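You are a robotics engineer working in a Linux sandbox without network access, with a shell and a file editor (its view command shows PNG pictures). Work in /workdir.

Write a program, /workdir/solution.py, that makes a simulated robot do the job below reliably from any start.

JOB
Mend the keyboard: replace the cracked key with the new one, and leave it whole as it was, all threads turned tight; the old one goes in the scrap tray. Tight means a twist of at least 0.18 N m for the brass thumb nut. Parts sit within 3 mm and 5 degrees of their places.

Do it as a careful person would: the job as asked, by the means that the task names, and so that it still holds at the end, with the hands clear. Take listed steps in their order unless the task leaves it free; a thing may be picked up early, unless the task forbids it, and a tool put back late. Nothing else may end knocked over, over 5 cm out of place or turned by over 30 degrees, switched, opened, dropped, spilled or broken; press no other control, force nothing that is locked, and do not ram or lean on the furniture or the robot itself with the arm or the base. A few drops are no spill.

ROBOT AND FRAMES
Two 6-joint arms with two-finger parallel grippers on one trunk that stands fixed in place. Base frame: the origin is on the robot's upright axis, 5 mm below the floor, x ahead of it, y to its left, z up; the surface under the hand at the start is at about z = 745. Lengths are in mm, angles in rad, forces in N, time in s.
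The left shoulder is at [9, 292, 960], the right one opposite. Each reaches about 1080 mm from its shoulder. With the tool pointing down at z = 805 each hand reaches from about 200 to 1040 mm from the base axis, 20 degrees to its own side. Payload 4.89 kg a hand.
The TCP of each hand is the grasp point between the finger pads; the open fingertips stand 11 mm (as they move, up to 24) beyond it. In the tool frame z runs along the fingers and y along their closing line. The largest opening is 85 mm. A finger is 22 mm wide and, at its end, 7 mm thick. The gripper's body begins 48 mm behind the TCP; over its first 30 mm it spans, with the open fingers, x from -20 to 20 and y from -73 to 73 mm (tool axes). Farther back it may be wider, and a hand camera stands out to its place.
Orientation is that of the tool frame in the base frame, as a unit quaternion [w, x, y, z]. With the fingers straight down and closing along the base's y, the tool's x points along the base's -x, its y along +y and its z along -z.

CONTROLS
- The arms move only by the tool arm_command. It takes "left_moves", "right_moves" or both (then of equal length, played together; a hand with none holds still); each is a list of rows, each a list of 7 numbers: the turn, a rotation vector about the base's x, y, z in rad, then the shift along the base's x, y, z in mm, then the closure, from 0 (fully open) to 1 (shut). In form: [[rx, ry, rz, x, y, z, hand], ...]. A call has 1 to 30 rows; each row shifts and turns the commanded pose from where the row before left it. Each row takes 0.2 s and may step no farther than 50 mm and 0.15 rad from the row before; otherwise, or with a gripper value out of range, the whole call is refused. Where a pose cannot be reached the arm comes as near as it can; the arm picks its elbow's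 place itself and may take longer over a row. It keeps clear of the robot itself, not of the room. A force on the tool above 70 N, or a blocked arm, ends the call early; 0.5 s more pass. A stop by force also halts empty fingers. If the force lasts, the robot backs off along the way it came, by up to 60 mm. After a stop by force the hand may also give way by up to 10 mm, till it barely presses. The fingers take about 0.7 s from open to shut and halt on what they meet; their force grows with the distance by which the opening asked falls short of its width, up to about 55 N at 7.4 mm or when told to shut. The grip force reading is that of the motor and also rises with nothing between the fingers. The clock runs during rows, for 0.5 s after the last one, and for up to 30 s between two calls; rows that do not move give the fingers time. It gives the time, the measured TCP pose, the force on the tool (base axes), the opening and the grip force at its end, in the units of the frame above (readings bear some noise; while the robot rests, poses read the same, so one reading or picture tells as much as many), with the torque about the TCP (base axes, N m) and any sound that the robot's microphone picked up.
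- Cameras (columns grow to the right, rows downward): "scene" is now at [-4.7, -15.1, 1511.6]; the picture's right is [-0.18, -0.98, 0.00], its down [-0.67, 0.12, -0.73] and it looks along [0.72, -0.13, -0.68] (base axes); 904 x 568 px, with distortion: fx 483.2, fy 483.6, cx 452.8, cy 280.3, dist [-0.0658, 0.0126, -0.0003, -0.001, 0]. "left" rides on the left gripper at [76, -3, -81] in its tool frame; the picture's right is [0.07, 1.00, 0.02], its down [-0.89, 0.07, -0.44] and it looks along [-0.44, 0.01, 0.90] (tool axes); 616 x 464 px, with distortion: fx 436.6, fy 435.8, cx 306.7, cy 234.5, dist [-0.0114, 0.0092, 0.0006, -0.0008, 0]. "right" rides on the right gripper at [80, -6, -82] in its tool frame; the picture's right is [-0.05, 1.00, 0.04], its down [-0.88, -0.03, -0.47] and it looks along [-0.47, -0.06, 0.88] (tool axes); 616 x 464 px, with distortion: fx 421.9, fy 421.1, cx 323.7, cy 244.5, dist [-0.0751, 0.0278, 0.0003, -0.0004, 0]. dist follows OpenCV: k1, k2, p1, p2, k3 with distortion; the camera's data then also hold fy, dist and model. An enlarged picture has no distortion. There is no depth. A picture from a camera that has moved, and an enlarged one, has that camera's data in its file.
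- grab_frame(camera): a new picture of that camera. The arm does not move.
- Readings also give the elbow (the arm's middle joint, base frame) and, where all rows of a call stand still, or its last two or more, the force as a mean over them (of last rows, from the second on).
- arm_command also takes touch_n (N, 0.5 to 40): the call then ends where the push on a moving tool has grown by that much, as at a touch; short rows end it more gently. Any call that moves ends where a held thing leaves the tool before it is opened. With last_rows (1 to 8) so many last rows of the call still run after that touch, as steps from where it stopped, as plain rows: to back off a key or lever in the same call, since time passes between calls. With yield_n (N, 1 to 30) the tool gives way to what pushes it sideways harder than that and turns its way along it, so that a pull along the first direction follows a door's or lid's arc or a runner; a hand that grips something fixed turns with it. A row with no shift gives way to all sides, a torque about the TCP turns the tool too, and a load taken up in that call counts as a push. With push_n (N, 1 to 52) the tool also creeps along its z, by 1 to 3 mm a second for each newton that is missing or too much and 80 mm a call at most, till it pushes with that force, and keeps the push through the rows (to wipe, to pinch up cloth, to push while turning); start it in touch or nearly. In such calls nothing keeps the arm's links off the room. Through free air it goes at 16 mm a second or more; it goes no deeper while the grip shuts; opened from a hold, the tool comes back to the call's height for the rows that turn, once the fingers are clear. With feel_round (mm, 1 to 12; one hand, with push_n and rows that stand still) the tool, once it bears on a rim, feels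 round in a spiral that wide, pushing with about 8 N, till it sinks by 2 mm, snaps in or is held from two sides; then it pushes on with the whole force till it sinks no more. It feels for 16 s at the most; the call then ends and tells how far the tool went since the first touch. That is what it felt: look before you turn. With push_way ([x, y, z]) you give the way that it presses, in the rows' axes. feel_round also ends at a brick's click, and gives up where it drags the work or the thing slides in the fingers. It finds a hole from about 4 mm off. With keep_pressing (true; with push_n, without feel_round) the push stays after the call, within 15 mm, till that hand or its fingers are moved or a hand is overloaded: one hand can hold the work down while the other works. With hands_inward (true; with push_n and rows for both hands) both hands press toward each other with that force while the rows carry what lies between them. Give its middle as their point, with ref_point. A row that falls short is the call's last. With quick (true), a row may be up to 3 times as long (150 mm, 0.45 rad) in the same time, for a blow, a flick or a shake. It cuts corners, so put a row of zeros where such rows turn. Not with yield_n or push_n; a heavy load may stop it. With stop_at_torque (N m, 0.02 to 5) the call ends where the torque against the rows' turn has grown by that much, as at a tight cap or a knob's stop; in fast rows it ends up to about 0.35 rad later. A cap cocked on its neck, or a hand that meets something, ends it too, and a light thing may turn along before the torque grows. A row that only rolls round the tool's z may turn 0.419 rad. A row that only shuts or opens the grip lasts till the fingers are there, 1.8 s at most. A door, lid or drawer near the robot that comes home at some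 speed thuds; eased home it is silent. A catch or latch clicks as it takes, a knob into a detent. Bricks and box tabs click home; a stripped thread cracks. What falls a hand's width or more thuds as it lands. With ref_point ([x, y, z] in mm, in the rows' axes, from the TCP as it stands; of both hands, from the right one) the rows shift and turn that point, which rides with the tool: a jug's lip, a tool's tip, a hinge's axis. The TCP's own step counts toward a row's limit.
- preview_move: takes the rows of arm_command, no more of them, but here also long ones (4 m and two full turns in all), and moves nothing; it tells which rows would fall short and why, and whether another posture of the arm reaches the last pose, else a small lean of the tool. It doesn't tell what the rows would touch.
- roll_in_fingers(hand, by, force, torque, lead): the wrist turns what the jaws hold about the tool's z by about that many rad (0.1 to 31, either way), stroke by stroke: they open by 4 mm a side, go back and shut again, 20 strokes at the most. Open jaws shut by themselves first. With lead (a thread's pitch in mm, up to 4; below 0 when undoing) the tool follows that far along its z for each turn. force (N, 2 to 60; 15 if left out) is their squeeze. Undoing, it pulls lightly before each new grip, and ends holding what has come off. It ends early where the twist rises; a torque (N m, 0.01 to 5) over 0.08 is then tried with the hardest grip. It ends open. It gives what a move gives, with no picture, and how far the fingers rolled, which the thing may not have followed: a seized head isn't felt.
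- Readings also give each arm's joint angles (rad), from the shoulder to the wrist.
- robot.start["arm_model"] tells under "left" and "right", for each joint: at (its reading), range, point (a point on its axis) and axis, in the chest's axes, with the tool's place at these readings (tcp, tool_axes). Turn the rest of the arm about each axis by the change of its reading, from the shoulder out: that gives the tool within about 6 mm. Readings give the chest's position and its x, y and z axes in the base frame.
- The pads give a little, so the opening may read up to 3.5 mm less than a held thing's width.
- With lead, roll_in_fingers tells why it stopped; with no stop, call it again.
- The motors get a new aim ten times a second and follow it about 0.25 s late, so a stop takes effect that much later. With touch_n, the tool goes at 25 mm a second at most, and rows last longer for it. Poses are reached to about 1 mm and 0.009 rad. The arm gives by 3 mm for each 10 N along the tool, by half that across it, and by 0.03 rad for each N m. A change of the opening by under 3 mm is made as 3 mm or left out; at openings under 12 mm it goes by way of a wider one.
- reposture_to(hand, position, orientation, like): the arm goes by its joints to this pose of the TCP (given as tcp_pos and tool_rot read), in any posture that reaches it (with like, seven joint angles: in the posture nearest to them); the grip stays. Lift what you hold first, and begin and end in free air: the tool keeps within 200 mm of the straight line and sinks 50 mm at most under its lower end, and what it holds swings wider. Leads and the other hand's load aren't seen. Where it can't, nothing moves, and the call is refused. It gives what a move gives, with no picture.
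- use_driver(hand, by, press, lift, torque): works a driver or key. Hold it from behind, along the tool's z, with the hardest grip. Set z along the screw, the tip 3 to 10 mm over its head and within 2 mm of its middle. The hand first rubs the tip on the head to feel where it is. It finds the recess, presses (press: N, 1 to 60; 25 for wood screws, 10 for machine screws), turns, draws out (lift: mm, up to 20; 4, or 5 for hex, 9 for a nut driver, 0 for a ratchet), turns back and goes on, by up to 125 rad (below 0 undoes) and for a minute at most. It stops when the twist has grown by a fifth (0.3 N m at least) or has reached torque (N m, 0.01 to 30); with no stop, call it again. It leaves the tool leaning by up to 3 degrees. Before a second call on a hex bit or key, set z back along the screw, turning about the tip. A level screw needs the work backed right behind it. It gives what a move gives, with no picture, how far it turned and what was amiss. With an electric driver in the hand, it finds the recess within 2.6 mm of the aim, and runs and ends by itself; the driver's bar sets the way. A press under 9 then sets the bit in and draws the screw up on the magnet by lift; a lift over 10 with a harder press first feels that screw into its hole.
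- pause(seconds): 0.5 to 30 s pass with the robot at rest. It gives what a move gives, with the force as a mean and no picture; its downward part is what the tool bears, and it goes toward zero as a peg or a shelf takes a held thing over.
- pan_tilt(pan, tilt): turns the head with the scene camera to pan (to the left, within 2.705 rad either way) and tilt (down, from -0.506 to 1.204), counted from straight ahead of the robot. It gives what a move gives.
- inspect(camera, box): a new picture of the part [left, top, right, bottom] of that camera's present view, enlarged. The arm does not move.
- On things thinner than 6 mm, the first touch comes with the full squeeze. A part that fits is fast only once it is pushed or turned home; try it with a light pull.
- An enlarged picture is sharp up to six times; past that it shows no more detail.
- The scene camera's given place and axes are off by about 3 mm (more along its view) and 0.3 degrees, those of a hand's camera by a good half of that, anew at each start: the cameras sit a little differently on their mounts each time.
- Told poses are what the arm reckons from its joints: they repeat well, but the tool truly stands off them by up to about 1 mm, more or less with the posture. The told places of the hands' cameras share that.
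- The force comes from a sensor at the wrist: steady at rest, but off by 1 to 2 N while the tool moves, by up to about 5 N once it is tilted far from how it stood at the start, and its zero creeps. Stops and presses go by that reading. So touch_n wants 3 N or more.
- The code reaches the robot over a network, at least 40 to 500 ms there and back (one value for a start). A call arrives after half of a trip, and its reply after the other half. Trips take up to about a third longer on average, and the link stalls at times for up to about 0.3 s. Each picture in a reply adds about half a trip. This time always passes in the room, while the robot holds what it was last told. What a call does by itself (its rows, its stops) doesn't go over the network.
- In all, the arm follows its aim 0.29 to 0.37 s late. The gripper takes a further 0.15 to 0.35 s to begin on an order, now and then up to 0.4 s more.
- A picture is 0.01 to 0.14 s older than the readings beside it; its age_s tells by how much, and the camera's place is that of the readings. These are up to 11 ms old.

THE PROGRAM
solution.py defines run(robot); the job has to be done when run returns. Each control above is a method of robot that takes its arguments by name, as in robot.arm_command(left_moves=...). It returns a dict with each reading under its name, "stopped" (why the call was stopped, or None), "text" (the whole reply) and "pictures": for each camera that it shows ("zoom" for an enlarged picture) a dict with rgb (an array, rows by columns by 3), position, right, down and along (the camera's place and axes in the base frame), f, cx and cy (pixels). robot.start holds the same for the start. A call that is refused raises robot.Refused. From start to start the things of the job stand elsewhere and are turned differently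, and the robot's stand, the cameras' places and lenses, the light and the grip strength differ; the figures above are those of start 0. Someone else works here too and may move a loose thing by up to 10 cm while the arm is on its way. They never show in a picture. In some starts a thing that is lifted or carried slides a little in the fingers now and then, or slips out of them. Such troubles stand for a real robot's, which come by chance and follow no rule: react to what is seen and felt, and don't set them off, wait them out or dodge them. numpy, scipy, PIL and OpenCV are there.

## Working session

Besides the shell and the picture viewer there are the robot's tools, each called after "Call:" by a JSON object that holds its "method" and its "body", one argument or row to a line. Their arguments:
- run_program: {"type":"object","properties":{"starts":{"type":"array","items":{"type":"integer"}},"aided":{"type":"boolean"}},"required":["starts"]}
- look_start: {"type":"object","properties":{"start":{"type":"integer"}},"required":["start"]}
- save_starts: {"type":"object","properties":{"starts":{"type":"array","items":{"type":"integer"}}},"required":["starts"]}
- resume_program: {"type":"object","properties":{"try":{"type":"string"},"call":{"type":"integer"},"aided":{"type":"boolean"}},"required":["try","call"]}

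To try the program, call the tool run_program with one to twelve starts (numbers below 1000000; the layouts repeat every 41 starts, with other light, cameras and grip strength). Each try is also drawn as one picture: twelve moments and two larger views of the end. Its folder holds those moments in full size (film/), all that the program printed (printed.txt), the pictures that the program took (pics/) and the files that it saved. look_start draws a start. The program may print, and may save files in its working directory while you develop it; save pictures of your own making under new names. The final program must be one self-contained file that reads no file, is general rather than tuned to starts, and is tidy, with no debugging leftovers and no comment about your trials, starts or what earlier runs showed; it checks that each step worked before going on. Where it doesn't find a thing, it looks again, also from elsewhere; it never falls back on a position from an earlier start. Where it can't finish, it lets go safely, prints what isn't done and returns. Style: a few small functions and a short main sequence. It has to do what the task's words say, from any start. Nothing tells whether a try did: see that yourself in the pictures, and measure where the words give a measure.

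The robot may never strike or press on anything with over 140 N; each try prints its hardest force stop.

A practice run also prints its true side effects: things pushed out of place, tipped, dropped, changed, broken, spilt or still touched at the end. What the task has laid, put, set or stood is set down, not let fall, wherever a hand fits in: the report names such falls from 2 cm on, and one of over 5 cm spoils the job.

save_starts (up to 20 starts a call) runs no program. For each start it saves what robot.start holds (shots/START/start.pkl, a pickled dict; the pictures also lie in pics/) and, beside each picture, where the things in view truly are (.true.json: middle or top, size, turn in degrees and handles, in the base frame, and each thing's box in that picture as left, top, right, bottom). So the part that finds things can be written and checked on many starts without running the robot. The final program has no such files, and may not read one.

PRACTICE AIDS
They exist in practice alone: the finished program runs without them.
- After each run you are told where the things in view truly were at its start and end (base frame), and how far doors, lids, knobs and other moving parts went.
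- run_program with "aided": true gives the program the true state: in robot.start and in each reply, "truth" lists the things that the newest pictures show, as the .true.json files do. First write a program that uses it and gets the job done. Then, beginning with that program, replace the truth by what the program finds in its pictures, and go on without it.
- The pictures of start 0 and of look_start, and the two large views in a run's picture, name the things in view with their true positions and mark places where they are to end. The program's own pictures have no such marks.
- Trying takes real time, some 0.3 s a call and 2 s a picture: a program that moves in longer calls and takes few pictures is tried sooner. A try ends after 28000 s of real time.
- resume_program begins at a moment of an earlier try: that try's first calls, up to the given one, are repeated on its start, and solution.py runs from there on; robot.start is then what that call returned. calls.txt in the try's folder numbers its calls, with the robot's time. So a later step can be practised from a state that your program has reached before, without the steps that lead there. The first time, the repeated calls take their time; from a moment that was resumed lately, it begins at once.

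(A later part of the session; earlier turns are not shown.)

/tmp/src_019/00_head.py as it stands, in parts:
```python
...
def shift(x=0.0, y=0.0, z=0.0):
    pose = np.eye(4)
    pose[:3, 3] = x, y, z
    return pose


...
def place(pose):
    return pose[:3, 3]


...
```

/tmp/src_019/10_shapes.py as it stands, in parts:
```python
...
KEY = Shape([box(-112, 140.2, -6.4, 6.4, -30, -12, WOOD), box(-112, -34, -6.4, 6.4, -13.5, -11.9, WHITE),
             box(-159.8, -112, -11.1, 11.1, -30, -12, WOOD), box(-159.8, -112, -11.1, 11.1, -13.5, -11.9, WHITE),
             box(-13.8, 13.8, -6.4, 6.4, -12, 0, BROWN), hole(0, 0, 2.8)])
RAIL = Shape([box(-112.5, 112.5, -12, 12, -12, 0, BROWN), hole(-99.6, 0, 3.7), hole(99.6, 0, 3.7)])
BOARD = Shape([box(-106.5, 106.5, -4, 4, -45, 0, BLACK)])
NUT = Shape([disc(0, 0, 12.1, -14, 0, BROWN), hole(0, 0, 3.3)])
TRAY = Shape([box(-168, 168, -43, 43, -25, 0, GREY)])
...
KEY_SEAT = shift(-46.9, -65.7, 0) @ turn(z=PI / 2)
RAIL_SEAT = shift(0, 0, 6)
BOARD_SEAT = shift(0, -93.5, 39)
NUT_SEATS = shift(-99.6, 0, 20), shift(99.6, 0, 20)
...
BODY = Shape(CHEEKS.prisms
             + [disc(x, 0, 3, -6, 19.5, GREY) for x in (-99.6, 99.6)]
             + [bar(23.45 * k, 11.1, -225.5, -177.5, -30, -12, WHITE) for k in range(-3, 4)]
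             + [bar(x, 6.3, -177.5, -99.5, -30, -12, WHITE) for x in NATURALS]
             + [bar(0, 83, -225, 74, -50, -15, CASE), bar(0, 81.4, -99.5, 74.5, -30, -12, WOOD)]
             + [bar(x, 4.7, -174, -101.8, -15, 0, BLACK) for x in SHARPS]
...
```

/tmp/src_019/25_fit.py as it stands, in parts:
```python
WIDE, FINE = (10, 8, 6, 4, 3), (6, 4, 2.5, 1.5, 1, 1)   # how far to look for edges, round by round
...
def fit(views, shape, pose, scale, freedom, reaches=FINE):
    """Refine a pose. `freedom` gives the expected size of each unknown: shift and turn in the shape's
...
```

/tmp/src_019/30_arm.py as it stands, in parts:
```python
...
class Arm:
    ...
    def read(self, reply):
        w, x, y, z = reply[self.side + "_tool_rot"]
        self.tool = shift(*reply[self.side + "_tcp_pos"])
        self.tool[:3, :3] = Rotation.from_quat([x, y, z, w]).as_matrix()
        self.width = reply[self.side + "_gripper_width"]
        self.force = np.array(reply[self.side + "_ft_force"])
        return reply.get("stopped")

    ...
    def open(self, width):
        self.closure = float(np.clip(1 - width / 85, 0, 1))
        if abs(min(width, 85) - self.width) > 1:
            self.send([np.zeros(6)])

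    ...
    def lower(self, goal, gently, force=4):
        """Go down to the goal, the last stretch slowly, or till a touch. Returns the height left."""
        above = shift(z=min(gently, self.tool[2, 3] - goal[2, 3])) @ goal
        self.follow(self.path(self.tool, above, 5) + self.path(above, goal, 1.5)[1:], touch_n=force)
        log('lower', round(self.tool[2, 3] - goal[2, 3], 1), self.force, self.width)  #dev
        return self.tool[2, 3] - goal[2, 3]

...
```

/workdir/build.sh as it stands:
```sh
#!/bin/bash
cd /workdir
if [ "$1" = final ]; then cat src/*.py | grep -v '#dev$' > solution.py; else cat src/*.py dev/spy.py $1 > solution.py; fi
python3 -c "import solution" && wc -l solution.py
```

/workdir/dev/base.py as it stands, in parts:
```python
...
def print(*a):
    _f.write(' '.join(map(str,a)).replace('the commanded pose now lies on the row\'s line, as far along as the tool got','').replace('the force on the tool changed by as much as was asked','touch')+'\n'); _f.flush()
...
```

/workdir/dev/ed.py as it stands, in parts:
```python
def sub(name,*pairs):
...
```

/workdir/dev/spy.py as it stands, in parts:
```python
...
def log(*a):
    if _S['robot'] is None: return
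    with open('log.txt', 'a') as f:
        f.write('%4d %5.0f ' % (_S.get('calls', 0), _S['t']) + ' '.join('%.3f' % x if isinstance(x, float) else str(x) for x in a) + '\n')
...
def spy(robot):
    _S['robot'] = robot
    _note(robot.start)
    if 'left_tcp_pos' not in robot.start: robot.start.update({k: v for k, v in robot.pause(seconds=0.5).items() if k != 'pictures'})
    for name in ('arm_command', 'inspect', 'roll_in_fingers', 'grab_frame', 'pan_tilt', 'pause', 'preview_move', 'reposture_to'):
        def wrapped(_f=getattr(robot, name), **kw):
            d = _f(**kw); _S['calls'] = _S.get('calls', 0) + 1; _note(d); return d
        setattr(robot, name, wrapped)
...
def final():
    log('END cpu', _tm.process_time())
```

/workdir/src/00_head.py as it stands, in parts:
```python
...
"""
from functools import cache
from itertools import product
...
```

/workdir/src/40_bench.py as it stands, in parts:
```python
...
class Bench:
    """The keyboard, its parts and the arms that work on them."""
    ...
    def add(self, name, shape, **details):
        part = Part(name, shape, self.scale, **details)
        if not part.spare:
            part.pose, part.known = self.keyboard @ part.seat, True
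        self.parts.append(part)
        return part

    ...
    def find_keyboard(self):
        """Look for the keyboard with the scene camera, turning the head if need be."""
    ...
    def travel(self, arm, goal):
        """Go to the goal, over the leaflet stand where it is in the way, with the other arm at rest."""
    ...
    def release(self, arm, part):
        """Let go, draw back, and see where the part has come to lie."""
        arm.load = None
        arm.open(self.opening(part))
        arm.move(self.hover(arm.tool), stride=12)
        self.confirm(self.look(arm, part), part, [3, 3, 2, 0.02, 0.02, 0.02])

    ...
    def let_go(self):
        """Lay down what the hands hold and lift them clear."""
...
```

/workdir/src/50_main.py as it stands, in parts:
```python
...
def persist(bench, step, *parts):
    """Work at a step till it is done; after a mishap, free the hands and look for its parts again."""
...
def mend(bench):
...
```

```bash
cd /workdir && cat src/25_fit.py src/26_search.py src/30_arm.py
```

```text
WIDE, FINE = (10, 8, 6, 4, 3), (6, 4, 2.5, 1.5, 1, 1)   # how far to look for edges, round by round


def edges(view, shape, pose, scale, framed=True):
    """The shape's edge points that the view shows: indices, base points, sideways steps and signs of contrast."""
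    eye = carry(inv(pose), place(view.eye)) / scale
    rays = shape.points - eye
    length = norm(rays, axis=1)
    aside = unit(np.cross(rays, shape.tangents)) * length[:, None] / view.picture["f"]
    probes = np.vstack([shape.points + k * aside for k in (0, -1, 1)])
    (depth, _, _), (_, before, after) = (x.reshape(3, -1) for x in shape.cast(eye, probes, pose[2, :3]))
    contrast = np.nan_to_num(after) - np.nan_to_num(before)
    points = carry(pose, scale * shape.points)
    seen = (depth > 1 - 0.6 / length) & ((abs(contrast) > 0.1) | (np.isnan(before) != np.isnan(after)))
    index = np.flatnonzero(seen & view.shows(points) if framed else seen)
    signs = np.sign(contrast) * (abs(contrast) > 0.95)
    return index, points[index], scale * aside[index] @ pose[:3, :3].T, signs[index]


def match(view, shape, pose, scale, reach):
    """The picture's edges within reach (mm) of the shape's: indices, pixels, normals, mm a pixel and strengths."""
    index, points, aside, signs = edges(view, shape, pose, scale)
    if not len(index):
        return index, np.zeros((0, 2)), np.zeros((0, 2)), np.zeros(0), np.zeros(0)
    pixels = view.pixels(points)
    along = unit(view.pixels(points + shape.tangents[index] @ pose[:3, :3].T) - pixels)
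    normals = along[:, ::-1] * [-1, 1]
    normals *= np.sign(((view.pixels(points + aside) - pixels) * normals).sum(1))[:, None]
    grain = carry(inv(view.eye), points)[:, 2] / view.picture["f"]
    span = np.maximum(reach / grain, 2.0)
    steps = np.arange(-int(2 * span.max()) - 2, int(2 * span.max()) + 3) / 2
    line = pixels[:, None] + steps[:, None] * normals[:, None]
    profile = np.mean([sample(view.image, line + k * along[:, None]) for k in (-1, 0, 1)], axis=0)
    slope = profile[:, 2:] - profile[:, :-2]
    strength = norm(slope, axis=2) * (slope.sum(2) * signs[:, None] >= 0)
    peak = (strength[:, 1:-1] >= strength[:, :-2]) & (strength[:, 1:-1] > strength[:, 2:])
    merit = peak * np.sqrt(strength[:, 1:-1]) * np.maximum(1 - (steps[2:-2] / span[:, None]) ** 2, 0)
    best, rows = merit.argmax(1), np.arange(len(index))
    a, b, c = (strength[rows, best + k] for k in range(3))
    offset = steps[best + 2] + np.clip((c - a) / (4 * np.maximum(2 * b - a - c, 1e-6)), -0.25, 0.25)
    return index, pixels + offset[:, None] * normals, normals, grain, (merit.max(1) > 0) * b ** 2 / (b ** 2 + 0.04 ** 2)


def nudge(values):
    return shift(*values[:3]) @ turn(*values[3:6])


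def fit(views, shape, pose, scale, freedom, reaches=FINE):
    """Refine a pose. `freedom` gives the expected size of each unknown: shift and turn in the shape's
    axes, then optionally its scale and the shift and turn of the camera (which corrects the views).
    Returns the pose, the scale and the share of the edges that agree with the pictures:
    of those along the shape or of those across it, whichever is less."""
    freedom = np.r_[freedom, np.zeros(13 - len(freedom))]
    basis, total = np.diag(freedom)[freedom > 0], 0

    def misses(change):
        points = carry(pose @ nudge(change), scale * (1 + change[6]) * shape.points)
        return np.concatenate([((project(view.picture, view.eye @ nudge(change[7:]), points[index]) - pixels) * normals).sum(1)
                               for view, (index, pixels, normals, _, _) in zip(views, found)])

    for reach in reaches:
        found = [match(view, shape, pose, scale, reach) for view in views]
        grain, trust = (np.concatenate([x[k] for x in found]) for k in (3, 4))
        if len(trust) < 8:
            return pose, scale, 0.0
        start = left = misses(np.zeros(13))
        slopes = np.transpose([(misses(0.01 * row) - start) / 0.01 for row in basis])
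        for slack in (1.0, 0.5, 0.25, 0.25):
            width = np.maximum(slack * reach / grain, 0.5)
            weighted = slopes.T * trust / (1 + (left / width) ** 2) ** 2
            step = -np.linalg.solve(weighted @ slopes + np.eye(len(basis)), weighted @ start + total)
            left = start + slopes @ step
        change, total = step @ basis, total + step
        pose, scale = pose @ nudge(change), scale * (1 + change[6])
        for view in views:
            view.eye = view.eye @ nudge(change[7:])
    agreement = trust * np.exp(-(left / np.maximum(0.7 / grain, 1.0)) ** 2)
    along = shape.tangents[np.concatenate([x[0] for x in found]), 0] ** 2
    return pose, scale, min(agreement @ share / (share.sum() + 1) for share in (along, 1 - along))


def best_fit(views, shape, guesses, freedom, reaches=FINE):
    fits = [fit(views, shape, pose, scale, freedom, reaches) for pose, scale in guesses]
    return max(fits, key=lambda found: found[2], default=(np.eye(4), 1, 0))


def edge_maps(view, grid):
    """How clearly the picture grows lighter at the grid's points: in 16 directions, then in these or their opposites."""
    fine = cv2.resize(view.pixels(grid), None, fx=2, fy=2)
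    image = cv2.GaussianBlur(sample(view.image, fine), (0, 0), 0.8)
    dy, dx = np.gradient(image, axis=(0, 1))
    slopes = [dx * np.cos(k * PI / 8) + dy * np.sin(k * PI / 8) for k in range(8)]
    sizes = [norm(slope, axis=2) for slope in slopes]
    clear = [np.maximum(sizes[k] - 1.5 * sizes[k - 4], 0) / (sizes[k] + 0.03) for k in range(8)]
    maps = [cv2.dilate(np.float32(clear[k] * (sign * slopes[k].sum(2) > 0)), np.ones((3, 3)))
            for sign, k in product((1, -1), range(8))]
    maps = [cv2.resize(one, grid.shape[1::-1], interpolation=cv2.INTER_AREA) for one in maps]
    return np.array(maps + [np.maximum(maps[k], maps[k - 8]) for k in range(16)])


def search(views, shape, centre, radius, scales, grain, count=5):
    """The likeliest level poses and scales of the shape within the radius of the centre, at its height."""
    above = View(dict(views[0].picture, rgb=np.zeros((1, 1, 3)), f=3000), shift(z=2000) @ DOWN)
    _, points, aside, signs = edges(above, shape, np.eye(4), 1, framed=False)
    chosen = np.flatnonzero(points[:, 2] > -13)
    points, aside, signs = (x[chosen[::1 + len(chosen) // 150]] for x in (points, aside, signs))
    extent = norm(points[:, :2], axis=1).max() * max(scales)
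    half, margin = int(radius / grain), int(extent / grain) + 1
    axis = grain * np.arange(-half - margin, half + margin + 1)
    levels = 6 * np.round(points[:, 2] / 6)
    maps = {z: sum(edge_maps(view, np.dstack(np.meshgrid(axis, axis, z)) + centre) for view in views) for z in set(levels)}
    best, found = np.zeros((2 * half + 1,) * 2, np.float32), np.zeros((2 * half + 1,) * 2 + (2,))
    for yaw, scale in product(np.arange(0, 2 * PI, 2.5 * grain / extent), scales):
        cells = np.round(carry(turn(z=yaw), scale * points)[:, :2] / grain).astype(int) + margin
        ways = np.round((np.arctan2(aside[:, 1], aside[:, 0]) + yaw) * 8 / PI + 8 * (signs < 0)).astype(int) % 16
        score = sum(maps[z][way][y:y + 2 * half + 1, x:x + 2 * half + 1]
                    for z, way, (x, y) in zip(levels, ways + 16 * (signs == 0), cells))
        found[score > best] = yaw, scale
        best = np.maximum(best, score)
    peaks = np.argwhere(best == cv2.dilate(best, np.ones((5, 5))))
    return [(shift(*centre) @ shift(axis[x + margin], axis[y + margin]) @ turn(z=found[y, x, 0]), found[y, x, 1])
            for y, x in sorted(peaks, key=lambda peak: -best[tuple(peak)])[:count]]


# ---------------------------------------------------------------- arms

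def lean_and_yaw(tool):
    """A tool's orientation as a lean away from straight down and a yaw about its own axis."""
    axis = np.cross(tool[:3, 2], UP)
    lean = unit(axis) * np.arccos(np.clip(-tool[2, 2], -1, 1))
    return lean, heading(turn(*-lean) @ tool @ DOWN)


def tool_at(point, yaw, lean=(0, 0, 0)):
    return shift(*point) @ turn(*lean) @ turn(z=yaw) @ DOWN


class Arm:
    """One arm with its gripper and its camera."""

    def __init__(self, robot, side):
        self.robot, self.side = robot, side
        self.base = np.add(robot.start["chest position"], robot.start["arm_model"][side]["point"][0])
        self.rest = tool_at(self.base + [370, 50 * np.sign(self.base[1]), 240], 0)
        self.read(robot.start)
        self.closure, self.load = 0.0, None
        self.camera = Camera(robot, side, self)

    def read(self, reply):
        w, x, y, z = reply[self.side + "_tool_rot"]
        self.tool = shift(*reply[self.side + "_tcp_pos"])
        self.tool[:3, :3] = Rotation.from_quat([x, y, z, w]).as_matrix()
        self.width = reply[self.side + "_gripper_width"]
        self.force = np.array(reply[self.side + "_ft_force"])
        return reply.get("stopped")

    def send(self, steps, **options):
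        """Play the steps and come to rest; tell why they were stopped, if they were."""
        rows = [[*map(float, step), self.closure] for step in (*steps, *np.zeros((2, 6)))]
        for first in range(0, len(rows), 30):
            stopped = self.read(self.robot.arm_command(**{self.side + "_moves": rows[first:first + 30]}, **options))
            if self.load and ("left the tool" in str(stopped) or self.width < self.load.width - 5):
                part, self.load = self.load, None
                part.pose, part.known = self.tool @ part.hold, False
                raise Trouble(f"the {part.name} slipped out of the fingers")
            if stopped:
                return stopped
        return None

    def open(self, width):
        self.closure = float(np.clip(1 - width / 85, 0, 1))
        if abs(min(width, 85) - self.width) > 1:
            self.send([np.zeros(6)])

    def bearing(self, tool):
        """The direction in which the arm points from its base to hold the tool so."""
        wrist = carry(tool, [0, 0, -242]) - self.base
        return np.arctan2(wrist[1], wrist[0]) + np.sign(self.base[1]) * np.arcsin(134 / max(norm(wrist[:2]), 134))

    def roll(self, tool):
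        return wrap(lean_and_yaw(tool)[1] - self.bearing(tool))

    def links(self, tool):
        """Centres of 45 mm balls that cover the arm's underside; None if the pose is out of reach."""
        ahead = turn(z=self.bearing(tool))[:3, 0]
        inward = np.cross(ahead, UP) * np.sign(self.base[1])
        hand = carry(tool, [0, 0, -242])
        knee = hand - 100 * unit(np.cross(tool[:3, 2], np.cross(UP, ahead)))
        wrist = knee - 134 * inward
        span = wrist - self.base
        if not 250 < norm(span) < 803 or abs(self.roll(tool)) > 2.75:
            return None
        along = (425 ** 2 - 392 ** 2 + span @ span) / (2 * norm(span))
        raised = np.cross(unit(span), np.cross(UP, ahead))
        elbow = self.base + along * unit(span) + np.sqrt(425 ** 2 - along ** 2) * raised - 15 * UP
        bones = [(self.base + 138 * inward - 15 * UP, elbow + 138 * inward), (elbow, wrist),
                 (wrist, knee), (knee, hand), (hand, carry(tool, [0, 0, -20])), (hand, carry(tool, [75, 0, -95]))]
        return np.vstack([np.linspace(a, b, 9) for a, b in bones])

    def path(self, a, b, stride=40):
        """Poses from a to b on a straight line, turning the way round that the wrist allows."""
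        leans = lean_and_yaw(a)[0], lean_and_yaw(b)[0]
        yaws = self.bearing(a) + self.roll(a), self.bearing(b) + self.roll(b)
        angle = abs(yaws[1] - yaws[0]) + norm(leans[1] - leans[0])
        count = 2 + int(max(norm(place(b) - place(a)) / stride, angle / 0.14))
        return [tool_at(*state) for state in
                zip(np.linspace(place(a), place(b), count), np.linspace(*yaws, count), np.linspace(*leans, count))]

    def follow(self, poses, **options):
        return self.send(map(step_between, poses, poses[1:]), **options)

    def move(self, goal, stride=40, **options):
        return self.follow(self.path(self.tool, goal, stride), **options)

    def settle(self, goal):
        """Go to a nearby pose as exactly as the arm can."""
        for _ in range(3):
            if np.all(abs(step_between(self.tool, goal)) < [0.006] * 3 + [0.6] * 3):
                return
            if self.move(goal, stride=15):
                break
        if norm(place(goal) - place(self.tool)) > 3:
            raise Trouble(f"the {self.side} arm did not get where it was sent")

    def lower(self, goal, gently, force=4):
        """Go down to the goal, the last stretch slowly, or till a touch. Returns the height left."""
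        above = shift(z=min(gently, self.tool[2, 3] - goal[2, 3])) @ goal
        self.follow(self.path(self.tool, above, 5) + self.path(above, goal, 1.5)[1:], touch_n=force)
        log('lower', round(self.tool[2, 3] - goal[2, 3], 1), self.force, self.width)  #dev
        return self.tool[2, 3] - goal[2, 3]

    def wiggle(self, radius):
        """Press lightly and feel round in a spiral, so that a held part finds its pins."""
        phase = np.linspace(0, 1, 31)
        swing = np.minimum(phase / 0.85, (1 - phase) / 0.15)
        around = radius * swing * np.exp(6j * PI * phase)
        twist = 0.005 * radius * swing * np.sin(10 * PI * phase)
        self.send(np.diff(np.c_[0 * phase, 0 * phase, twist, around.real, around.imag, 0 * phase], axis=0),
                  push_n=3, push_way=[0, 0, -1])

    def twist(self, way, torque):
        """Turn a nut on (1) or off (-1) till something stops it; tell what."""
        for _ in range(6):
            reply = self.robot.roll_in_fingers(hand=self.side, by=31 * way, force=15, torque=torque, lead=way)
            log('roll', reply['stopped'], reply[self.side + '_tcp_pos'], reply[self.side + '_gripper_width'], {k: v for k, v in reply.items() if 'roll' in k or 'sound' in k})  #dev
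            if self.read(reply):
                return reply["stopped"]
        return "it turns without end"
```

```bash
cd /workdir && cat src/40_bench.py src/50_main.py
```

```text
# ---------------------------------------------------------------- the bench

class Part:
    """A loose thing: where it is, where it belongs and the ways to hold it."""

    def __init__(self, name, shape, scale, seat=np.eye(4), width=0, depth=0, aside=0, entry=0, spare=False):
        self.name, self.shape, self.spare = name, shape, spare
        self.width, self.depth, self.entry, self.corners = (scale * size for size in (width, depth, entry, shape.corners))
        self.seat = shift(*(scale - 1) * place(seat)) @ seat
        self.height = -self.corners[:, 2].min()
        self.turns = [turn(z=yaw) for yaw in np.arange(0, 2 * PI, PI / 2 if shape is NUT else PI)]
        self.grips = [shift(np.copysign(min(aside, 22 - 40 * abs(pitch)), pitch + 0.01), 0, 11 * abs(pitch) - self.depth)
                      @ turn(y=pitch) @ about @ DOWN @ shift(z=-fingertip(self.width))
                      for about, pitch in product(self.turns, [0] if shape is NUT else np.linspace(-0.45, 0.45, 7))]
        self.likeness = 0.4 if shape is NUT else 0.3
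        self.pose, self.known, self.hold = None, False, None
        self.screwed, self.tight = shape is NUT, shape is not NUT

    def gap(self, pose, frame, corners):
        """Seen from above, how far the part's middle line would be from the box with these corners in that frame."""
        points = carry(inv(frame) @ pose, np.linspace(self.corners[0], self.corners[-1], 15) * [1, 0, 0])
        return np.maximum(corners[0] - points, points - corners[-1])[:, :2].max(1).min()


class Bench:
    """The keyboard, its parts and the arms that work on them."""

    def __init__(self, robot):
        self.robot, self.arms, self.parts = robot, [Arm(robot, side) for side in ("left", "right")], []
        self.scene = self.overview = self.keyboard = self.seen = self.scale = None

    def add(self, name, shape, **details):
        part = Part(name, shape, self.scale, **details)
        if not part.spare:
            part.pose, part.known = self.keyboard @ part.seat, True
        self.parts.append(part)
        return part

    def at(self, x, y, z):
        return self.keyboard @ shift(*self.scale * np.array([x, y, z]))

    # -- getting to know the bench

    def find_keyboard(self):
        """Look for the keyboard with the scene camera, turning the head if need be."""
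        for arm in self.arms:
            arm.move(shift(z=arm.rest[2, 3] - arm.tool[2, 3]) @ arm.tool)
            arm.move(arm.rest)
        for pan in None, 0, 0.5, -0.5:
            if pan is not None:
                self.robot.pan_tilt(pan=pan, tilt=0.85)
            self.scene = Camera(self.robot, "scene")
            self.overview = self.scene.look()
            guesses = search([self.overview], KEYBOARD, [680, 0, 745 - TABLE_LEVEL], 400, np.arange(0.92, 1.13, 0.04), 4)
            pose, scale, quality = best_fit([self.overview], KEYBOARD, guesses, [5, 5, 0, 0, 0, 0.05, 0.05], WIDE)
            log('scene keyboard', place(pose), heading(pose), scale, quality)  #dev
            if quality > 0.4:
                self.keyboard, self.scale = pose, scale
                return
        raise Trouble("the keyboard was not found")

    def keyboard_in(self, view):
        """Where the keyboard seems to be in one view."""
        guesses = search([view], KEYBOARD, place(self.keyboard), 30, [self.scale], 2, 3)
        return best_fit([view], KEYBOARD, guesses, [3, 3, 5, 0, 0, 0.02])[0]

    def calibrate_hand(self, arm, scale_freedom):
        """Find how the hand's camera truly sits by viewing the keyboard. Returns the keyboard's pose and scale."""
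        point, freedom = place(self.at(0, -70, 0)), [9, 9, 9, 0, 0, 0.05, scale_freedom]
        views = self.survey(arm, point, [(-2.4, 360, 0), (0.8, 360, 0)])
        poses = [self.keyboard_in(view) for view in views]
        if not poses:
            raise Trouble("the keyboard is out of reach")
        offset = (place(poses[-1]) - place(poses[0])) / 2
        correction, sight = shift(*offset @ views[0].eye[:3, :3]), place(poses[0]) - place(views[0].eye)
        views += self.survey(arm, point, [(2.4, 170, 0), (0, 230, -0.45), (0, 230, 0.45), (-0.8, 170, 0)])
        for view in views:
            view.eye = view.eye @ correction
        guesses = [(shift(*offset + k * sight) @ poses[0], (1 + k) * self.scale) for k in {-scale_freedom, 0, scale_freedom}]
        pose, scale, _ = best_fit(views, KEYBOARD, guesses, freedom, (4, 3, 2))
        pose, scale, quality = fit(views, KEYBOARD, pose, scale, freedom + [1] * 3 + [0.001] * 3, np.geomspace(4, 1, 10))
        log('calibrate', arm.side, len(views), place(pose), heading(pose), scale, quality, mils(np.eye(4), inv(camera_pose(views[0].picture)) @ views[0].eye))  #dev
        keep('cal', views, KEYBOARD, pose, scale)  #dev
        arm.camera.error = inv(camera_pose(views[0].picture)) @ views[0].eye
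        if quality < 0.3:
            raise Trouble("the keyboard was not recognised")
        return pose, scale

    def calibrate(self):
        """Measure the keyboard, and make the three cameras agree on it."""
        near, far = self.arms_by_distance(place(self.keyboard))
        self.keyboard, self.scale = self.calibrate_hand(near, 0.025)
        self.calibrate_hand(far, 0)
        self.travel(far, far.rest)
        view = self.scene.look(carry(self.keyboard, KEYBOARD.corners))
        view.eye = shift(*place(self.keyboard) - place(self.keyboard_in(view))) @ view.eye
        fit([view], KEYBOARD, self.keyboard, self.scale, [0] * 7 + [1, 1, 1.5] + [0.001] * 3)
        self.scene.error = inv(camera_pose(view.picture)) @ view.eye
        log('scene error', mils(np.eye(4), self.scene.error))  #dev
        keep('cal', [view], KEYBOARD, self.keyboard, self.scale)  #dev
        return True

    # -- moving about

    def clearance(self, arm, tool, load=None):
        """How far the arm and its load stay from the leaflet stand behind the keyboard; below 0 if out of reach."""
        links = arm.links(tool)
        if links is None:
            return -np.inf
        points = links if load is None else np.vstack([links, carry(tool, load)])
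        x, y, z = carry(inv(self.at(0, 0, TABLE_LEVEL)), points).T
        gaps = np.max([abs(x) - 340, z - 290, 100 + 0.43 * z - 0.9 * y, y - 390], axis=0)
        return np.min(gaps - 45 * (np.arange(len(points)) < len(links)))

    def hover(self, tool, load=None):
        """The tool's pose raised so that its load, or the fingers, pass over the keyboard."""
        lowest = tool[2, 3] - 42 if load is None else carry(tool, load)[:, 2].min()
        return shift(z=max(self.at(0, 0, 32)[2, 3] - lowest, 0)) @ tool

    def travel(self, arm, goal):
        """Go to the goal, over the leaflet stand where it is in the way, with the other arm at rest."""
        for other in self.arms:
            if other is not arm and norm(place(other.tool) - place(other.rest)) > 20:
                self.travel(other, other.rest)
        load = arm.load and carry(arm.load.hold, arm.load.corners)
        line = arm.path(self.hover(arm.tool, load), goal)
        lifts = [next((z for z in range(0, 300, 20) if self.clearance(arm, shift(z=z) @ pose, load) > 0), 0) for pose in line]
        stops = [arm.tool] + [shift(z=z) @ pose for z, pose in zip(maximum_filter1d(lifts, 3), line)] + [goal]
        poses = [pose for a, b in zip(stops, stops[1:]) if not np.allclose(a, b) for pose in arm.path(a, b)[1:]]
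        stopped = arm.follow([arm.tool] + poses)
        log('travel', arm.side, place(goal), 'lift', max(lifts), 'miss', mils(goal, arm.tool), stopped)  #dev
        if stopped or norm(place(arm.tool) - place(goal)) > 15:
            raise Trouble(f"the {arm.side} arm's way was blocked")

    def effort(self, arm, part, grip, pose):
        """How awkward it is for the arm to hold the part at the pose; infinite if it can't."""
        tool, load = pose @ grip, carry(inv(grip), part.corners)
        room = min(self.clearance(arm, tool), self.clearance(arm, shift(z=25) @ self.hover(tool, load)))
        jaws = carry(inv(self.keyboard) @ tool, fingers(round(part.width + 12)).points) / self.scale
        if room < -20 or CHEEKS.touches(jaws, 3):
            return np.inf
        return (max(20 - room, 0) + max(-20 * room, 0) + 50 * norm(lean_and_yaw(tool)[0])
                + 0.02 * norm(place(tool) - arm.base) + abs(arm.roll(tool)))

    def stance(self, arm, part, grip):
        """The part's pose once it is gripped: upright, but a key close to the keyboard tipped away from it."""
        tips = (0, -0.2, 0.2, -0.4, 0.4) if part.shape is KEY and not self.is_home(part, part.pose) else (0,)
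        middle, roll = shift(z=-part.depth / 2), np.arcsin(part.pose[2, 1])
        poses = [part.pose @ middle @ turn(x=tip - roll) @ inv(middle) for tip in tips]
        return next((pose for pose in poses if self.effort(arm, part, grip, pose) < np.inf), poses[0])

    def plan(self, part, goals, start=None):
        """The least effort of taking the part to one of the goals, and the arm, grip and goal for it."""
        ways = [(np.inf, None)]
        for arm, grip in product(self.arms, part.grips):
            pose = self.stance(arm, part, grip) if start is None else start
            first = self.effort(arm, part, grip, pose)
            if first < np.inf:
                ways += [(first + self.effort(arm, part, grip, goal) + 3 * abs(arm.roll(pose @ grip) - arm.roll(goal @ grip)),
                          (arm, grip, goal)) for goal in goals]
        return min(ways, key=lambda way: way[0])

    # -- looking

    def survey(self, arm, point, stations):
        """Views of the point from the stations (roll of the wrist, distance, sideways lean) that the arm reaches."""
        views, bearing = [], arm.bearing(tool_at(point, 0))
        for roll, distance, sideways in stations:
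            tools = [tool_at(point, bearing + roll, carry(turn(z=bearing), [sideways, -outward, 0]))
                     @ shift(0.35 * distance - 78, 0, 81 - 0.94 * distance) for outward in np.arange(0, 0.8, 0.1)]
            tool = next((tool for tool in tools if self.clearance(arm, tool) > 0), None)
            if tool is not None:
                self.travel(arm, tool)
                arm.open(85)
                views.append(arm.camera.look())
        return views

    def arms_by_distance(self, point):
        return sorted(self.arms, key=lambda arm: norm(arm.base - point))

    def close_views(self, part, point):
        """Views of the point from several sides, by the nearest hand that can take them."""
        for arm in self.arms_by_distance(point):
            views = self.survey(arm, point, [(roll, 220 + 0.6 * part.corners.max(), 0) for roll in (-1.9, 0, 1.9)])
            if len(views) > 1:
                return views
        return []

    def may_be(self, part, views, pose):
        """Whether what is at the pose can be the part: not its twin, and not inside the keyboard."""
        twins = [other for other in self.parts if other.shape is part.shape and other.known]
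        middle = carry(inv(self.keyboard) @ pose, part.corners.mean(0)) / self.scale
        inside = np.all(abs(middle[:2] - [0, -75]) < [110, 150]) and middle[2] < (-22 if self.is_home(part, pose) else -10)
        return (not inside and all(part.gap(pose, twin.pose, twin.corners) > 0 for twin in twins)
                and (part.shape is not KEY or has_ivory(views, pose, self.scale) == part.spare))

    def spot(self, part, views, point, radius, floors):
        """The pose that fits the views best, within the radius of the point and on one of the floors, and its quality."""
        guesses = [] if part.pose is None else [self.keyboard @ part.seat]
        for floor in floors:
            centre = [*point[:2], self.at(0, 0, floor)[2, 3] + part.height]
            poses = [pose for pose, _ in search(views, part.shape, centre, radius, [self.scale], 2.5, 40)]
            guesses += [pose for pose in poses if self.may_be(part, views, pose)][:4]
            guesses += [] if part.pose is None else [shift(*centre) @ turn(z=heading(part.pose))]
        freedom = [5, 5, 7, 0.1, 0.1, 0.05] if len(views) > 1 else [5, 5, 2, 0, 0, 0.05]
        fits = [fit(views, part.shape, guess, self.scale, freedom, WIDE + FINE[2:]) for guess in guesses]
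        pose, _, quality = max((found for found in fits if self.may_be(part, views, found[0])),
                               key=lambda found: found[2], default=(np.eye(4), 1, 0))
        log('spotted', part.name, len(views), place(inv(self.keyboard) @ pose), heading(inv(self.keyboard) @ pose), quality, error(part, pose))  #dev
        keep('spot', views, part.shape, pose, self.scale, point)  #dev
        return pose, quality

    def whereabouts(self, part):
        """Points near which to look for the part: where it last was, where the scene camera spots it, then all round."""
        if part.pose is not None:
            yield np.r_[place(part.pose)[:2], self.at(0, 0, -20)[2, 3]]
        for arm in self.arms:
            self.travel(arm, arm.rest)
        sides = [place(self.at(x, -50, TABLE_LEVEL)) for x in (300, -300)]
        views = [self.scene.look(side + 330 * np.array([[1, 0, 0], [0, 1, 0], [-1, 0, 0], [0, -1, 0]])) for side in sides]
        spotted = [self.spot(part, [view], side, 200, [TABLE_LEVEL + 3]) for view, side in zip(views, sides)]
        yield from (place(pose) for pose, quality in sorted(spotted, key=lambda found: -found[1]) if quality > 0.2)
        yield from (place(self.at(x, y, -20)) for x, y in product((200, 400, 0, -200, -400), (-10, -180)))

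    def locate(self, part):
        """Find the part, on the table or on the keyboard, unless its place is known."""
        if part.known:
            return
        for point in self.whereabouts(part):
            views = self.close_views(part, point)
            handled = part.pose is not None and abs(carry(inv(self.keyboard), point)[0]) < 180
            floors = [TABLE_LEVEL + 3, -30, -12, 0, 14] if handled else [TABLE_LEVEL + 3]
            pose, quality = self.spot(part, views, point, 125, floors) if views else (None, 0)
            if quality > part.likeness + 0.07:
                alike = [pose] if part.shape is KEY or part.pose is None else [pose @ about for about in part.turns]
                part.pose, part.known = min(alike, key=lambda one: len(alike) > 1 and norm(one - part.pose)), True
                return
        raise Trouble(f"the {part.name} was not found")

    def look(self, arm, part):
        """Views of the part by the hand's camera and by the scene camera, both tied to the keyboard."""
        hand, scene = arm.camera.look(), self.scene.look(carry(part.pose, part.corners), arm)
        self.seen, _, q1 = fit([hand], BODY, self.keyboard, self.scale, [1, 1, 0.5, 0, 0, 0.003], FINE[1:])
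        _, _, q2 = fit([scene], BODY, self.seen, self.scale, [0] * 7 + [1.5, 1.5], FINE[1:])
        log('look %.2f %.2f' % (q1, q2), mils(np.eye(4), inv(self.keyboard @ part.seat) @ self.seen @ part.seat), place(inv(camera_pose(scene.picture) @ self.scene.error) @ scene.eye))  #dev
        keep('seat', [hand, scene], BODY, self.seen, self.scale, self.keyboard)  #dev
        return [hand, scene]

    def confirm(self, views, part, freedom, sags=(0,)):
        """Correct the part's pose by the views; it counts as lost if it isn't there."""
        pose, _, quality = best_fit(views, part.shape, [(shift(z=-sag) @ part.pose, self.scale) for sag in sags], freedom)
        log('confirm', part.name, round(quality, 2), 'moved', mils(np.eye(4), inv(part.pose) @ pose), error(part, pose))  #dev
        keep('conf', views, part.shape, pose, self.scale, part.pose)  #dev
        if quality < part.likeness:
            part.known = False
            raise Trouble(f"the {part.name} is not where it was")
        part.pose, part.known = pose, True

    def is_bare(self, part, pose):
        """Whether the table showed one even colour where the part would lie."""
        foot = np.dstack(np.meshgrid(np.linspace(-1, 1, 30) * (part.corners.max() + 10), np.arange(-20, 21, 5), -part.height))
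        colours = sample(self.overview.image, self.overview.pixels(carry(pose, foot)))
        return np.percentile(norm(colours - np.median(colours, axis=(0, 1)), axis=2), 95) < 0.45

    def parking(self, part):
        """Free places on the table beside the keyboard; the nearest are kept for the nuts."""
        columns = (-180, -210) if part.shape is NUT else np.arange(-240, -400, -50) - abs(part.shape.corners).max()
        spots = [self.at(x, y, TABLE_LEVEL) @ shift(z=part.height) for x, y in product(columns, range(-175, 25, 28))]
        others = [other for other in self.parts if other is not part and other.known]
        spots = [spot for spot in spots if all(part.gap(spot, other.pose, other.corners) > 36 for other in others)]
        return [spot @ about for spot in [spot for spot in spots if self.is_bare(part, spot)] or spots for about in part.turns]

    # -- handling

    def is_home(self, part, pose):
        return norm(place(inv(self.keyboard @ part.seat) @ pose)[:2]) < 5

    def opening(self, part):
        """How wide to open for the part: a key's neighbours leave the fingers little room."""
        return part.width + (max(15.3 * self.scale - 12, 3.2) if part.shape is KEY and self.is_home(part, part.pose) else 12)

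    def take(self, arm, part, grip):
        """Grip the part, unscrew it if need be, and lift it."""
        self.travel(arm, self.hover(self.stance(arm, part, grip) @ grip))
        arm.open(self.opening(part))
        self.confirm(self.look(arm, part), part, [3, 3, 0.7, 0, 0, 0.02], (0, -5) if part.screwed else (0,))
        tool = self.stance(arm, part, grip) @ grip
        arm.settle(self.hover(tool))
        if arm.lower(tool, gently=8, force=5) > part.depth - 4:
            part.known = False
            raise Trouble(f"the fingers met something over the {part.name}")
        part.hold = inv(shift(z=arm.tool[2, 3] - tool[2, 3]) @ grip)
        if part.screwed:
            part.tight = False
            arm.twist(-1, torque=0.6)
        arm.open(0)
        log('grip', part.name, arm.width, part.width)  #dev
        if abs(arm.width - part.width) > 4:
            part.known = False
            raise Trouble(f"the fingers missed the {part.name}")
        if part.screwed:
            arm.move(shift(z=3) @ arm.tool, stride=0.4)
        arm.load, part.screwed = part, False
        if arm.move(self.hover(arm.tool, carry(part.hold, part.corners)), stride=5, touch_n=15):
            arm.load, part.screwed = None, part.shape is NUT
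            raise Trouble(f"the {part.name} is stuck")

    def carry_over(self, arm, goal):
        part = arm.load
        self.travel(arm, self.hover(goal @ inv(part.hold), carry(part.hold, part.corners)))
        part.pose = arm.tool @ part.hold

    def release(self, arm, part):
        """Let go, draw back, and see where the part has come to lie."""
        arm.load = None
        arm.open(self.opening(part))
        arm.move(self.hover(arm.tool), stride=12)
        self.confirm(self.look(arm, part), part, [3, 3, 2, 0.02, 0.02, 0.02])

    def lay(self, arm, goal):
        part = arm.load
        self.carry_over(arm, goal)
        if arm.lower(shift(z=-10) @ goal @ inv(part.hold), gently=25) > 28:
            raise Trouble(f"something is in the way of the {part.name}")
        part.pose = goal
        self.release(arm, part)

    def insert(self, arm, goal):
        """Bring the held part down over its pins, stud or slots."""
        part = arm.load
        slack = 10.5 * self.scale if part.shape is NUT else 7
        for _ in range(3):
            self.carry_over(arm, goal)
            self.confirm(self.look(arm, part), part, [2, 0.7, 3, 0.003, 0.05, 0.005], np.arange(0, part.depth, 4))
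            part.hold = inv(arm.tool) @ part.pose
            tool = self.seen @ inv(self.keyboard) @ goal @ inv(part.hold)
            arm.settle(self.hover(tool, carry(part.hold, part.corners)))
            log('aligned', mils(tool, arm.tool), error(part, arm.tool @ part.hold, True))  #dev
            for radius in 0, 1.5, 2, 2.5:
                if radius and part.shape is NUT:
                    arm.send(np.zeros((5, 6)), push_n=5, feel_round=3)
                elif radius:
                    arm.wiggle(radius)
                if arm.lower(shift(z=tool[2, 3] - 4 - arm.tool[2, 3]) @ arm.tool, part.entry + 8, 6 if radius else 4) < 4 + slack:
                    part.pose = goal
                    return
        raise Trouble(f"the {part.name} does not go into its place")

    def screw_on(self, arm, nut):
        """Grip the nut anew, deep and true to its stud, and turn it tight."""
        arm.load, nut.screwed = None, True
        arm.open(self.opening(nut))
        point = place(self.seen @ nut.seat) + (6 - nut.depth + fingertip(nut.width)) * UP
        arm.settle(tool_at(point, lean_and_yaw(arm.tool)[1]))
        nut.tight = "rose" in arm.twist(1, torque=0.3)

    def mount(self, arm, goal):
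        part = arm.load
        self.insert(arm, goal)
        if part.shape is NUT:
            self.screw_on(arm, part)
        self.release(arm, part)
        log('mounted', part.name, mils(np.eye(4), inv(self.seen @ part.seat) @ part.pose))  #dev

    def let_go(self):
        """Lay down what the hands hold and lift them clear."""
        for arm in self.arms:
            if arm.load:
                part = arm.load
                self.lay(arm, min(self.stopovers(part), key=lambda spot: self.effort(arm, part, inv(part.hold), spot)))
            elif self.parts and self.hover(arm.tool)[2, 3] > arm.tool[2, 3] + 5:
                arm.open(arm.width + 5 * (arm.closure == 1))
                arm.move(self.hover(arm.tool), stride=12)

    def stopovers(self, part):
        """Places to lay the part down on its way; a key can also lie across the keyboard's cheeks."""
        across = [self.at(x, 45, 24) @ about for x, about in product((-35, 35), part.turns)]
        return self.parking(part) + across * (part.shape is KEY)

    def bring(self, part, goals, finish):
        """Take the part to one of the goals, by way of a stopover if no one grip serves for both ends."""
        ways = [(*self.plan(part, goals), finish)]
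        for stop in self.stopovers(part) if ways[0][0] > 120 else []:
            effort, way = self.plan(part, [stop])
            ways.append((effort + self.plan(part, goals, stop)[0], way, self.lay))
        _, way, finish = min(ways, key=lambda way: way[0])
        if not way:
            raise Trouble(f"the {part.name} or its place is out of reach")
        arm, grip, goal = way
        log('== bring', part.name, arm.side, 'lean', lean_and_yaw(goal @ grip)[0], 'to', place(inv(self.keyboard) @ goal))  #dev
        self.take(arm, part, grip)
        finish(arm, goal)

    # -- the steps of the job: each tells whether it is done, and works towards that if it isn't

    def take_off(self, part):
        done = part.gap(part.pose, self.keyboard, self.scale * BODY.corners) > 0
        return done or self.bring(part, self.parking(part), self.lay)

    def put_on(self, part):
        miss = step_between(np.eye(4), inv(self.seen @ part.seat) @ part.pose)
        done = np.all(abs(miss) < [0.08, 0.04, PI if part.shape is NUT else 0.04, 2.5, 2.5, 3.5]) and part.tight
        turns = part.turns if part.shape is NUT else [np.eye(4)]
        return done or self.bring(part, [self.keyboard @ part.seat @ about for about in turns], self.mount)

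    def scrap(self, part, tray):
        def lay_in_tray(arm, goal):
            inside = inv(tray.pose) @ goal
            self.carry_over(arm, goal)
            self.confirm(self.look(arm, tray), tray, [3, 3, 0.5, 0, 0, 0.02])
            self.lay(arm, tray.pose @ inside)
            self.confirm(self.look(arm, tray), tray, [3, 3, 0.5, 0, 0, 0.02])

        corners = carry(inv(tray.pose) @ part.pose, part.corners)
        done = np.all(abs(corners[:, :2]) < tray.corners[-1, :2]) and corners[:, 2].mean() < 0
        return done or self.bring(part, [tray.pose @ about @ shift(10 * self.scale, y, 8 * self.scale)
                                         for about, y in product(part.turns, (-8, 8))], lay_in_tray)


# ---------------------------------------------------------------- the job

def persist(bench, step, *parts):
    """Work at a step till it is done; after a mishap, free the hands and look for its parts again."""
    reason = "it does not stay in its place"
    for _ in range(8):
        try:
            bench.let_go()
            for part in parts:
                bench.locate(part)
            if step(*parts):
                return
        except Trouble as trouble:
            log('!! TROUBLE', trouble)  #dev
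            reason = trouble
    raise Trouble(reason)


def mend(bench):
    bench.find_keyboard()
    persist(bench, bench.calibrate)
    board = bench.add("name board", BOARD, seat=BOARD_SEAT, width=8, depth=26, entry=22)
    nuts = [bench.add("thumb nut", NUT, seat=seat, width=24, depth=12, entry=14) for seat in NUT_SEATS]
    rail = bench.add("stop rail", RAIL, seat=RAIL_SEAT, width=24, depth=11, entry=26)
    old = bench.add("cracked key", KEY, seat=KEY_SEAT, width=12.8, depth=11, aside=14.5)
    new = bench.add("new key", KEY, spare=True, seat=KEY_SEAT, width=12.8, depth=13, entry=26)
    tray = bench.add("scrap tray", TRAY, spare=True)
    for part in board, *nuts, rail:
        persist(bench, bench.take_off, part)
    persist(bench, bench.scrap, old, tray)
    for part in new, rail, *nuts, board:
        persist(bench, bench.put_on, part)


def run(robot):
    spy(robot)  #dev
    bench = Bench(robot)
    try:
        mend(bench)
        for arm in bench.arms:
            bench.travel(arm, arm.rest)
        print("Done.")
    except Trouble as trouble:
        print("Not done:", trouble)
    final()  #dev
```

```bash
cd /workdir && cat dev/ed.py dev/spy.py dev/L.sh && ls runs | tail -30
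```

```text
def sub(name,*pairs):
    import glob
    p=glob.glob(f'/workdir/src/{name}*')[0]; s=open(p).read()
    for a,b in zip(pairs[::2],pairs[1::2]):
        if isinstance(a,tuple):
            i=s.index(a[0]); j=s.index(a[1],i+1) if a[1] else len(s); s=s[:i]+b+s[j:]
        else:
            assert s.count(a)==1,(s.count(a),a); s=s.replace(a,b)
    open(p,'w').write(s)
# ---- development only
import pickle as _pk, time as _tm
np.set_printoptions(suppress=True, precision=1, linewidth=200)
_S = dict(t=0, truth={}, first={}, n=0, robot=None, seen={})
def log(*a):
    if _S['robot'] is None: return
    with open('log.txt', 'a') as f:
        f.write('%4d %5.0f ' % (_S.get('calls', 0), _S['t']) + ' '.join('%.3f' % x if isinstance(x, float) else str(x) for x in a) + '\n')
def mils(a, b):
    return step_between(a, b) * [1e3, 1e3, 1e3, 1, 1, 1]
def _note(d):
    _S['t'] = d.get('time', _S['t'])
    if d.get('truth') and d.get('pictures'):
        _S['truth'] = d['truth']
        for t in d['truth']: _S['first'].setdefault(t['name'], t)
    for k in d:
        if 'sound' in k and d[k]: log('   SOUND', d[k])
    if d.get('stopped') and 'as much as was asked' not in d['stopped'] and 'roll' not in str(d.keys()): log('   STOP', d['stopped'][:150])
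def spy(robot):
    _S['robot'] = robot
    _note(robot.start)
    if 'left_tcp_pos' not in robot.start: robot.start.update({k: v for k, v in robot.pause(seconds=0.5).items() if k != 'pictures'})
    for name in ('arm_command', 'inspect', 'roll_in_fingers', 'grab_frame', 'pan_tilt', 'pause', 'preview_move', 'reposture_to'):
        def wrapped(_f=getattr(robot, name), **kw):
            d = _f(**kw); _S['calls'] = _S.get('calls', 0) + 1; _note(d); return d
        setattr(robot, name, wrapped)
def error(part, pose, fresh=False):
    if not _S['truth'] or fresh: return ''
    c = carry(pose, part.corners.mean(0))
    ts = [t for t in _S['truth'] if part.name.split()[0] in t['name']]
    if not ts: return 'no truth'
    t = min(ts, key=lambda t: norm(c - t['centre']))
    return 'ERR %s tilt %s' % ((c - t['centre']) @ pose[:3, :3], t['tilt'])
def keep(tag, views, shape, pose, scale, prior=None):
    if _S['robot'] is None: return
    name = [k for k, v in globals().items() if v is shape and k.isupper()][0]
    _S['n'] += 1
    vs = [(dict(v.picture, rgb=cv2.imencode('.jpg', v.picture['rgb'], [1, 97])[1]), v.eye, v.tool, v.width) for v in views]
    with open('fits.pkl', 'ab') as f:
        _pk.dump((_S.get('calls', 0), tag, vs, name, pose, scale, prior, _S['truth']), f)
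def final():
    log('END cpu', _tm.process_time())
#!/bin/bash
# L.sh run pattern
for d in /workdir/runs/$1*; do echo "## $(basename $d)"; grep -E "$2" $d/log.txt | sed 's/\[ */[/g; s/  */ /g; s/\. / /g; s/\.\]/]/g' | cut -c1-${3:-150}; done
011_start2
011_start5
012_start16
013_start16
014_start16
014_start2
014_start5
015_start0
015_start1
015_start16
015_start2
015_start3
015_start4
015_start7
015_start9
016_start3
017_start3
018_start4
019_start0
019_start1
019_start16
019_start2
019_start3
019_start4
019_start7
019_start9
020_start2
021_start11
021_start13
021_start3
```

```bash
cd /workdir && cp -r src /tmp/src_021 && cat > /tmp/p.py <<'EOF'
exec(open('/workdir/dev/ed.py').read())
sub('00', 'from functools import cache', 'from contextlib import suppress\nfrom functools import cache')
sub('40',
'''        self.travel(far, far.rest)
''', '''        self.rest()
''',
'''        for other in self.arms:
            if other is not arm and norm(place(other.tool) - place(other.rest)) > 20:
                self.travel(other, other.rest)
''', '''        self.rest(but=arm)
''',
'''    def effort(self, arm''', '''    def rest(self, but=None):
        for arm in self.arms:
            if arm is not but and norm(place(arm.tool) - place(arm.rest)) > 20:
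                self.travel(arm, arm.rest)

    def effort(self, arm''',
'''        for arm in self.arms:
            self.travel(arm, arm.rest)
        sides''', '''        self.rest()
        sides''',
'''                alike = [pose] if part.shape is KEY or part.pose is None else [pose @ about for about in part.turns]
                part.pose, part.known = min(alike, key=lambda one: len(alike) > 1 and norm(one - part.pose)), True
''', '''                if part.shape in (BOARD, RAIL):
                    pose = min((pose @ about for about in part.turns), key=lambda alike: norm(alike - part.pose))
                part.pose, part.known = pose, True
''',
'''        self.seen, _, q1 = fit([hand], BODY, self.keyboard, self.scale, [1, 1, 0.5, 0, 0, 0.003], FINE[1:])
        _, _, q2 = fit([scene], BODY, self.seen, self.scale, [0] * 7 + [1.5, 1.5], FINE[1:])
        log('look %.2f %.2f' % (q1, q2), mils''', '''        self.seen = fit([hand], BODY, self.keyboard, self.scale, [1, 1, 0.5, 0, 0, 0.003], FINE[1:])[0]
        fit([scene], BODY, self.seen, self.scale, [0] * 7 + [1.5, 1.5], FINE[1:])
        log('look', mils''',
'''    def stopovers(self''', '''    def withdraw(self):
        """Move the hands clear; a part that can't be laid in a free place is set down where it is."""
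        with suppress(Trouble):
            self.let_go()
        for arm in self.arms:
            with suppress(Trouble):
                if arm.load:
                    arm.lower(shift(z=-400) @ arm.tool, gently=0)
                    self.release(arm, arm.load)
        with suppress(Trouble):
            self.rest()

    def stopovers(self''')
sub('30', '''        self.force = np.array(reply[self.side + "_ft_force"])
''', '''        self.force = np.array(reply[self.side + "_ft_force"])  #dev
''')
sub('50', ('def mend(bench):', None), '''def repair_steps(bench):
    """The steps of the repair in their order, each with its parts."""
    board = bench.add("name board", BOARD, seat=BOARD_SEAT, width=8, depth=26, entry=22)
    nuts = [bench.add("thumb nut", NUT, seat=seat, width=24, depth=12, entry=14) for seat in NUT_SEATS]
    rail = bench.add("stop rail", RAIL, seat=RAIL_SEAT, width=24, depth=11, entry=26)
    old = bench.add("cracked key", KEY, seat=KEY_SEAT, width=12.8, depth=11, aside=14.5)
    new = bench.add("new key", KEY, spare=True, seat=KEY_SEAT, width=12.8, depth=13, entry=26)
    tray = bench.add("scrap tray", TRAY, spare=True)
    return [*((bench.take_off, part) for part in (board, *nuts, rail)),
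            (bench.scrap, old, tray),
            *((bench.put_on, part) for part in (new, rail, *nuts, board))]


def run(robot):
    spy(robot)  #dev
    bench, steps = Bench(robot), []
    try:
        bench.find_keyboard()
        persist(bench, bench.calibrate)
        steps = repair_steps(bench)
        while steps:
            persist(bench, *steps[0])
            del steps[0]
        print("The keyboard is mended.")
    except (Trouble, robot.Refused) as trouble:
        left = [f"{step.__name__.replace('_', ' ')} the {part.name}" for step, part, *_ in steps]
        print(f"Stopped: {trouble}. Not done:", ", ".join(left) or "the whole repair")
    bench.withdraw()
    final()  #dev
''')
EOF
python3 /tmp/p.py && ./build.sh
```

```text
1014 solution.py
```

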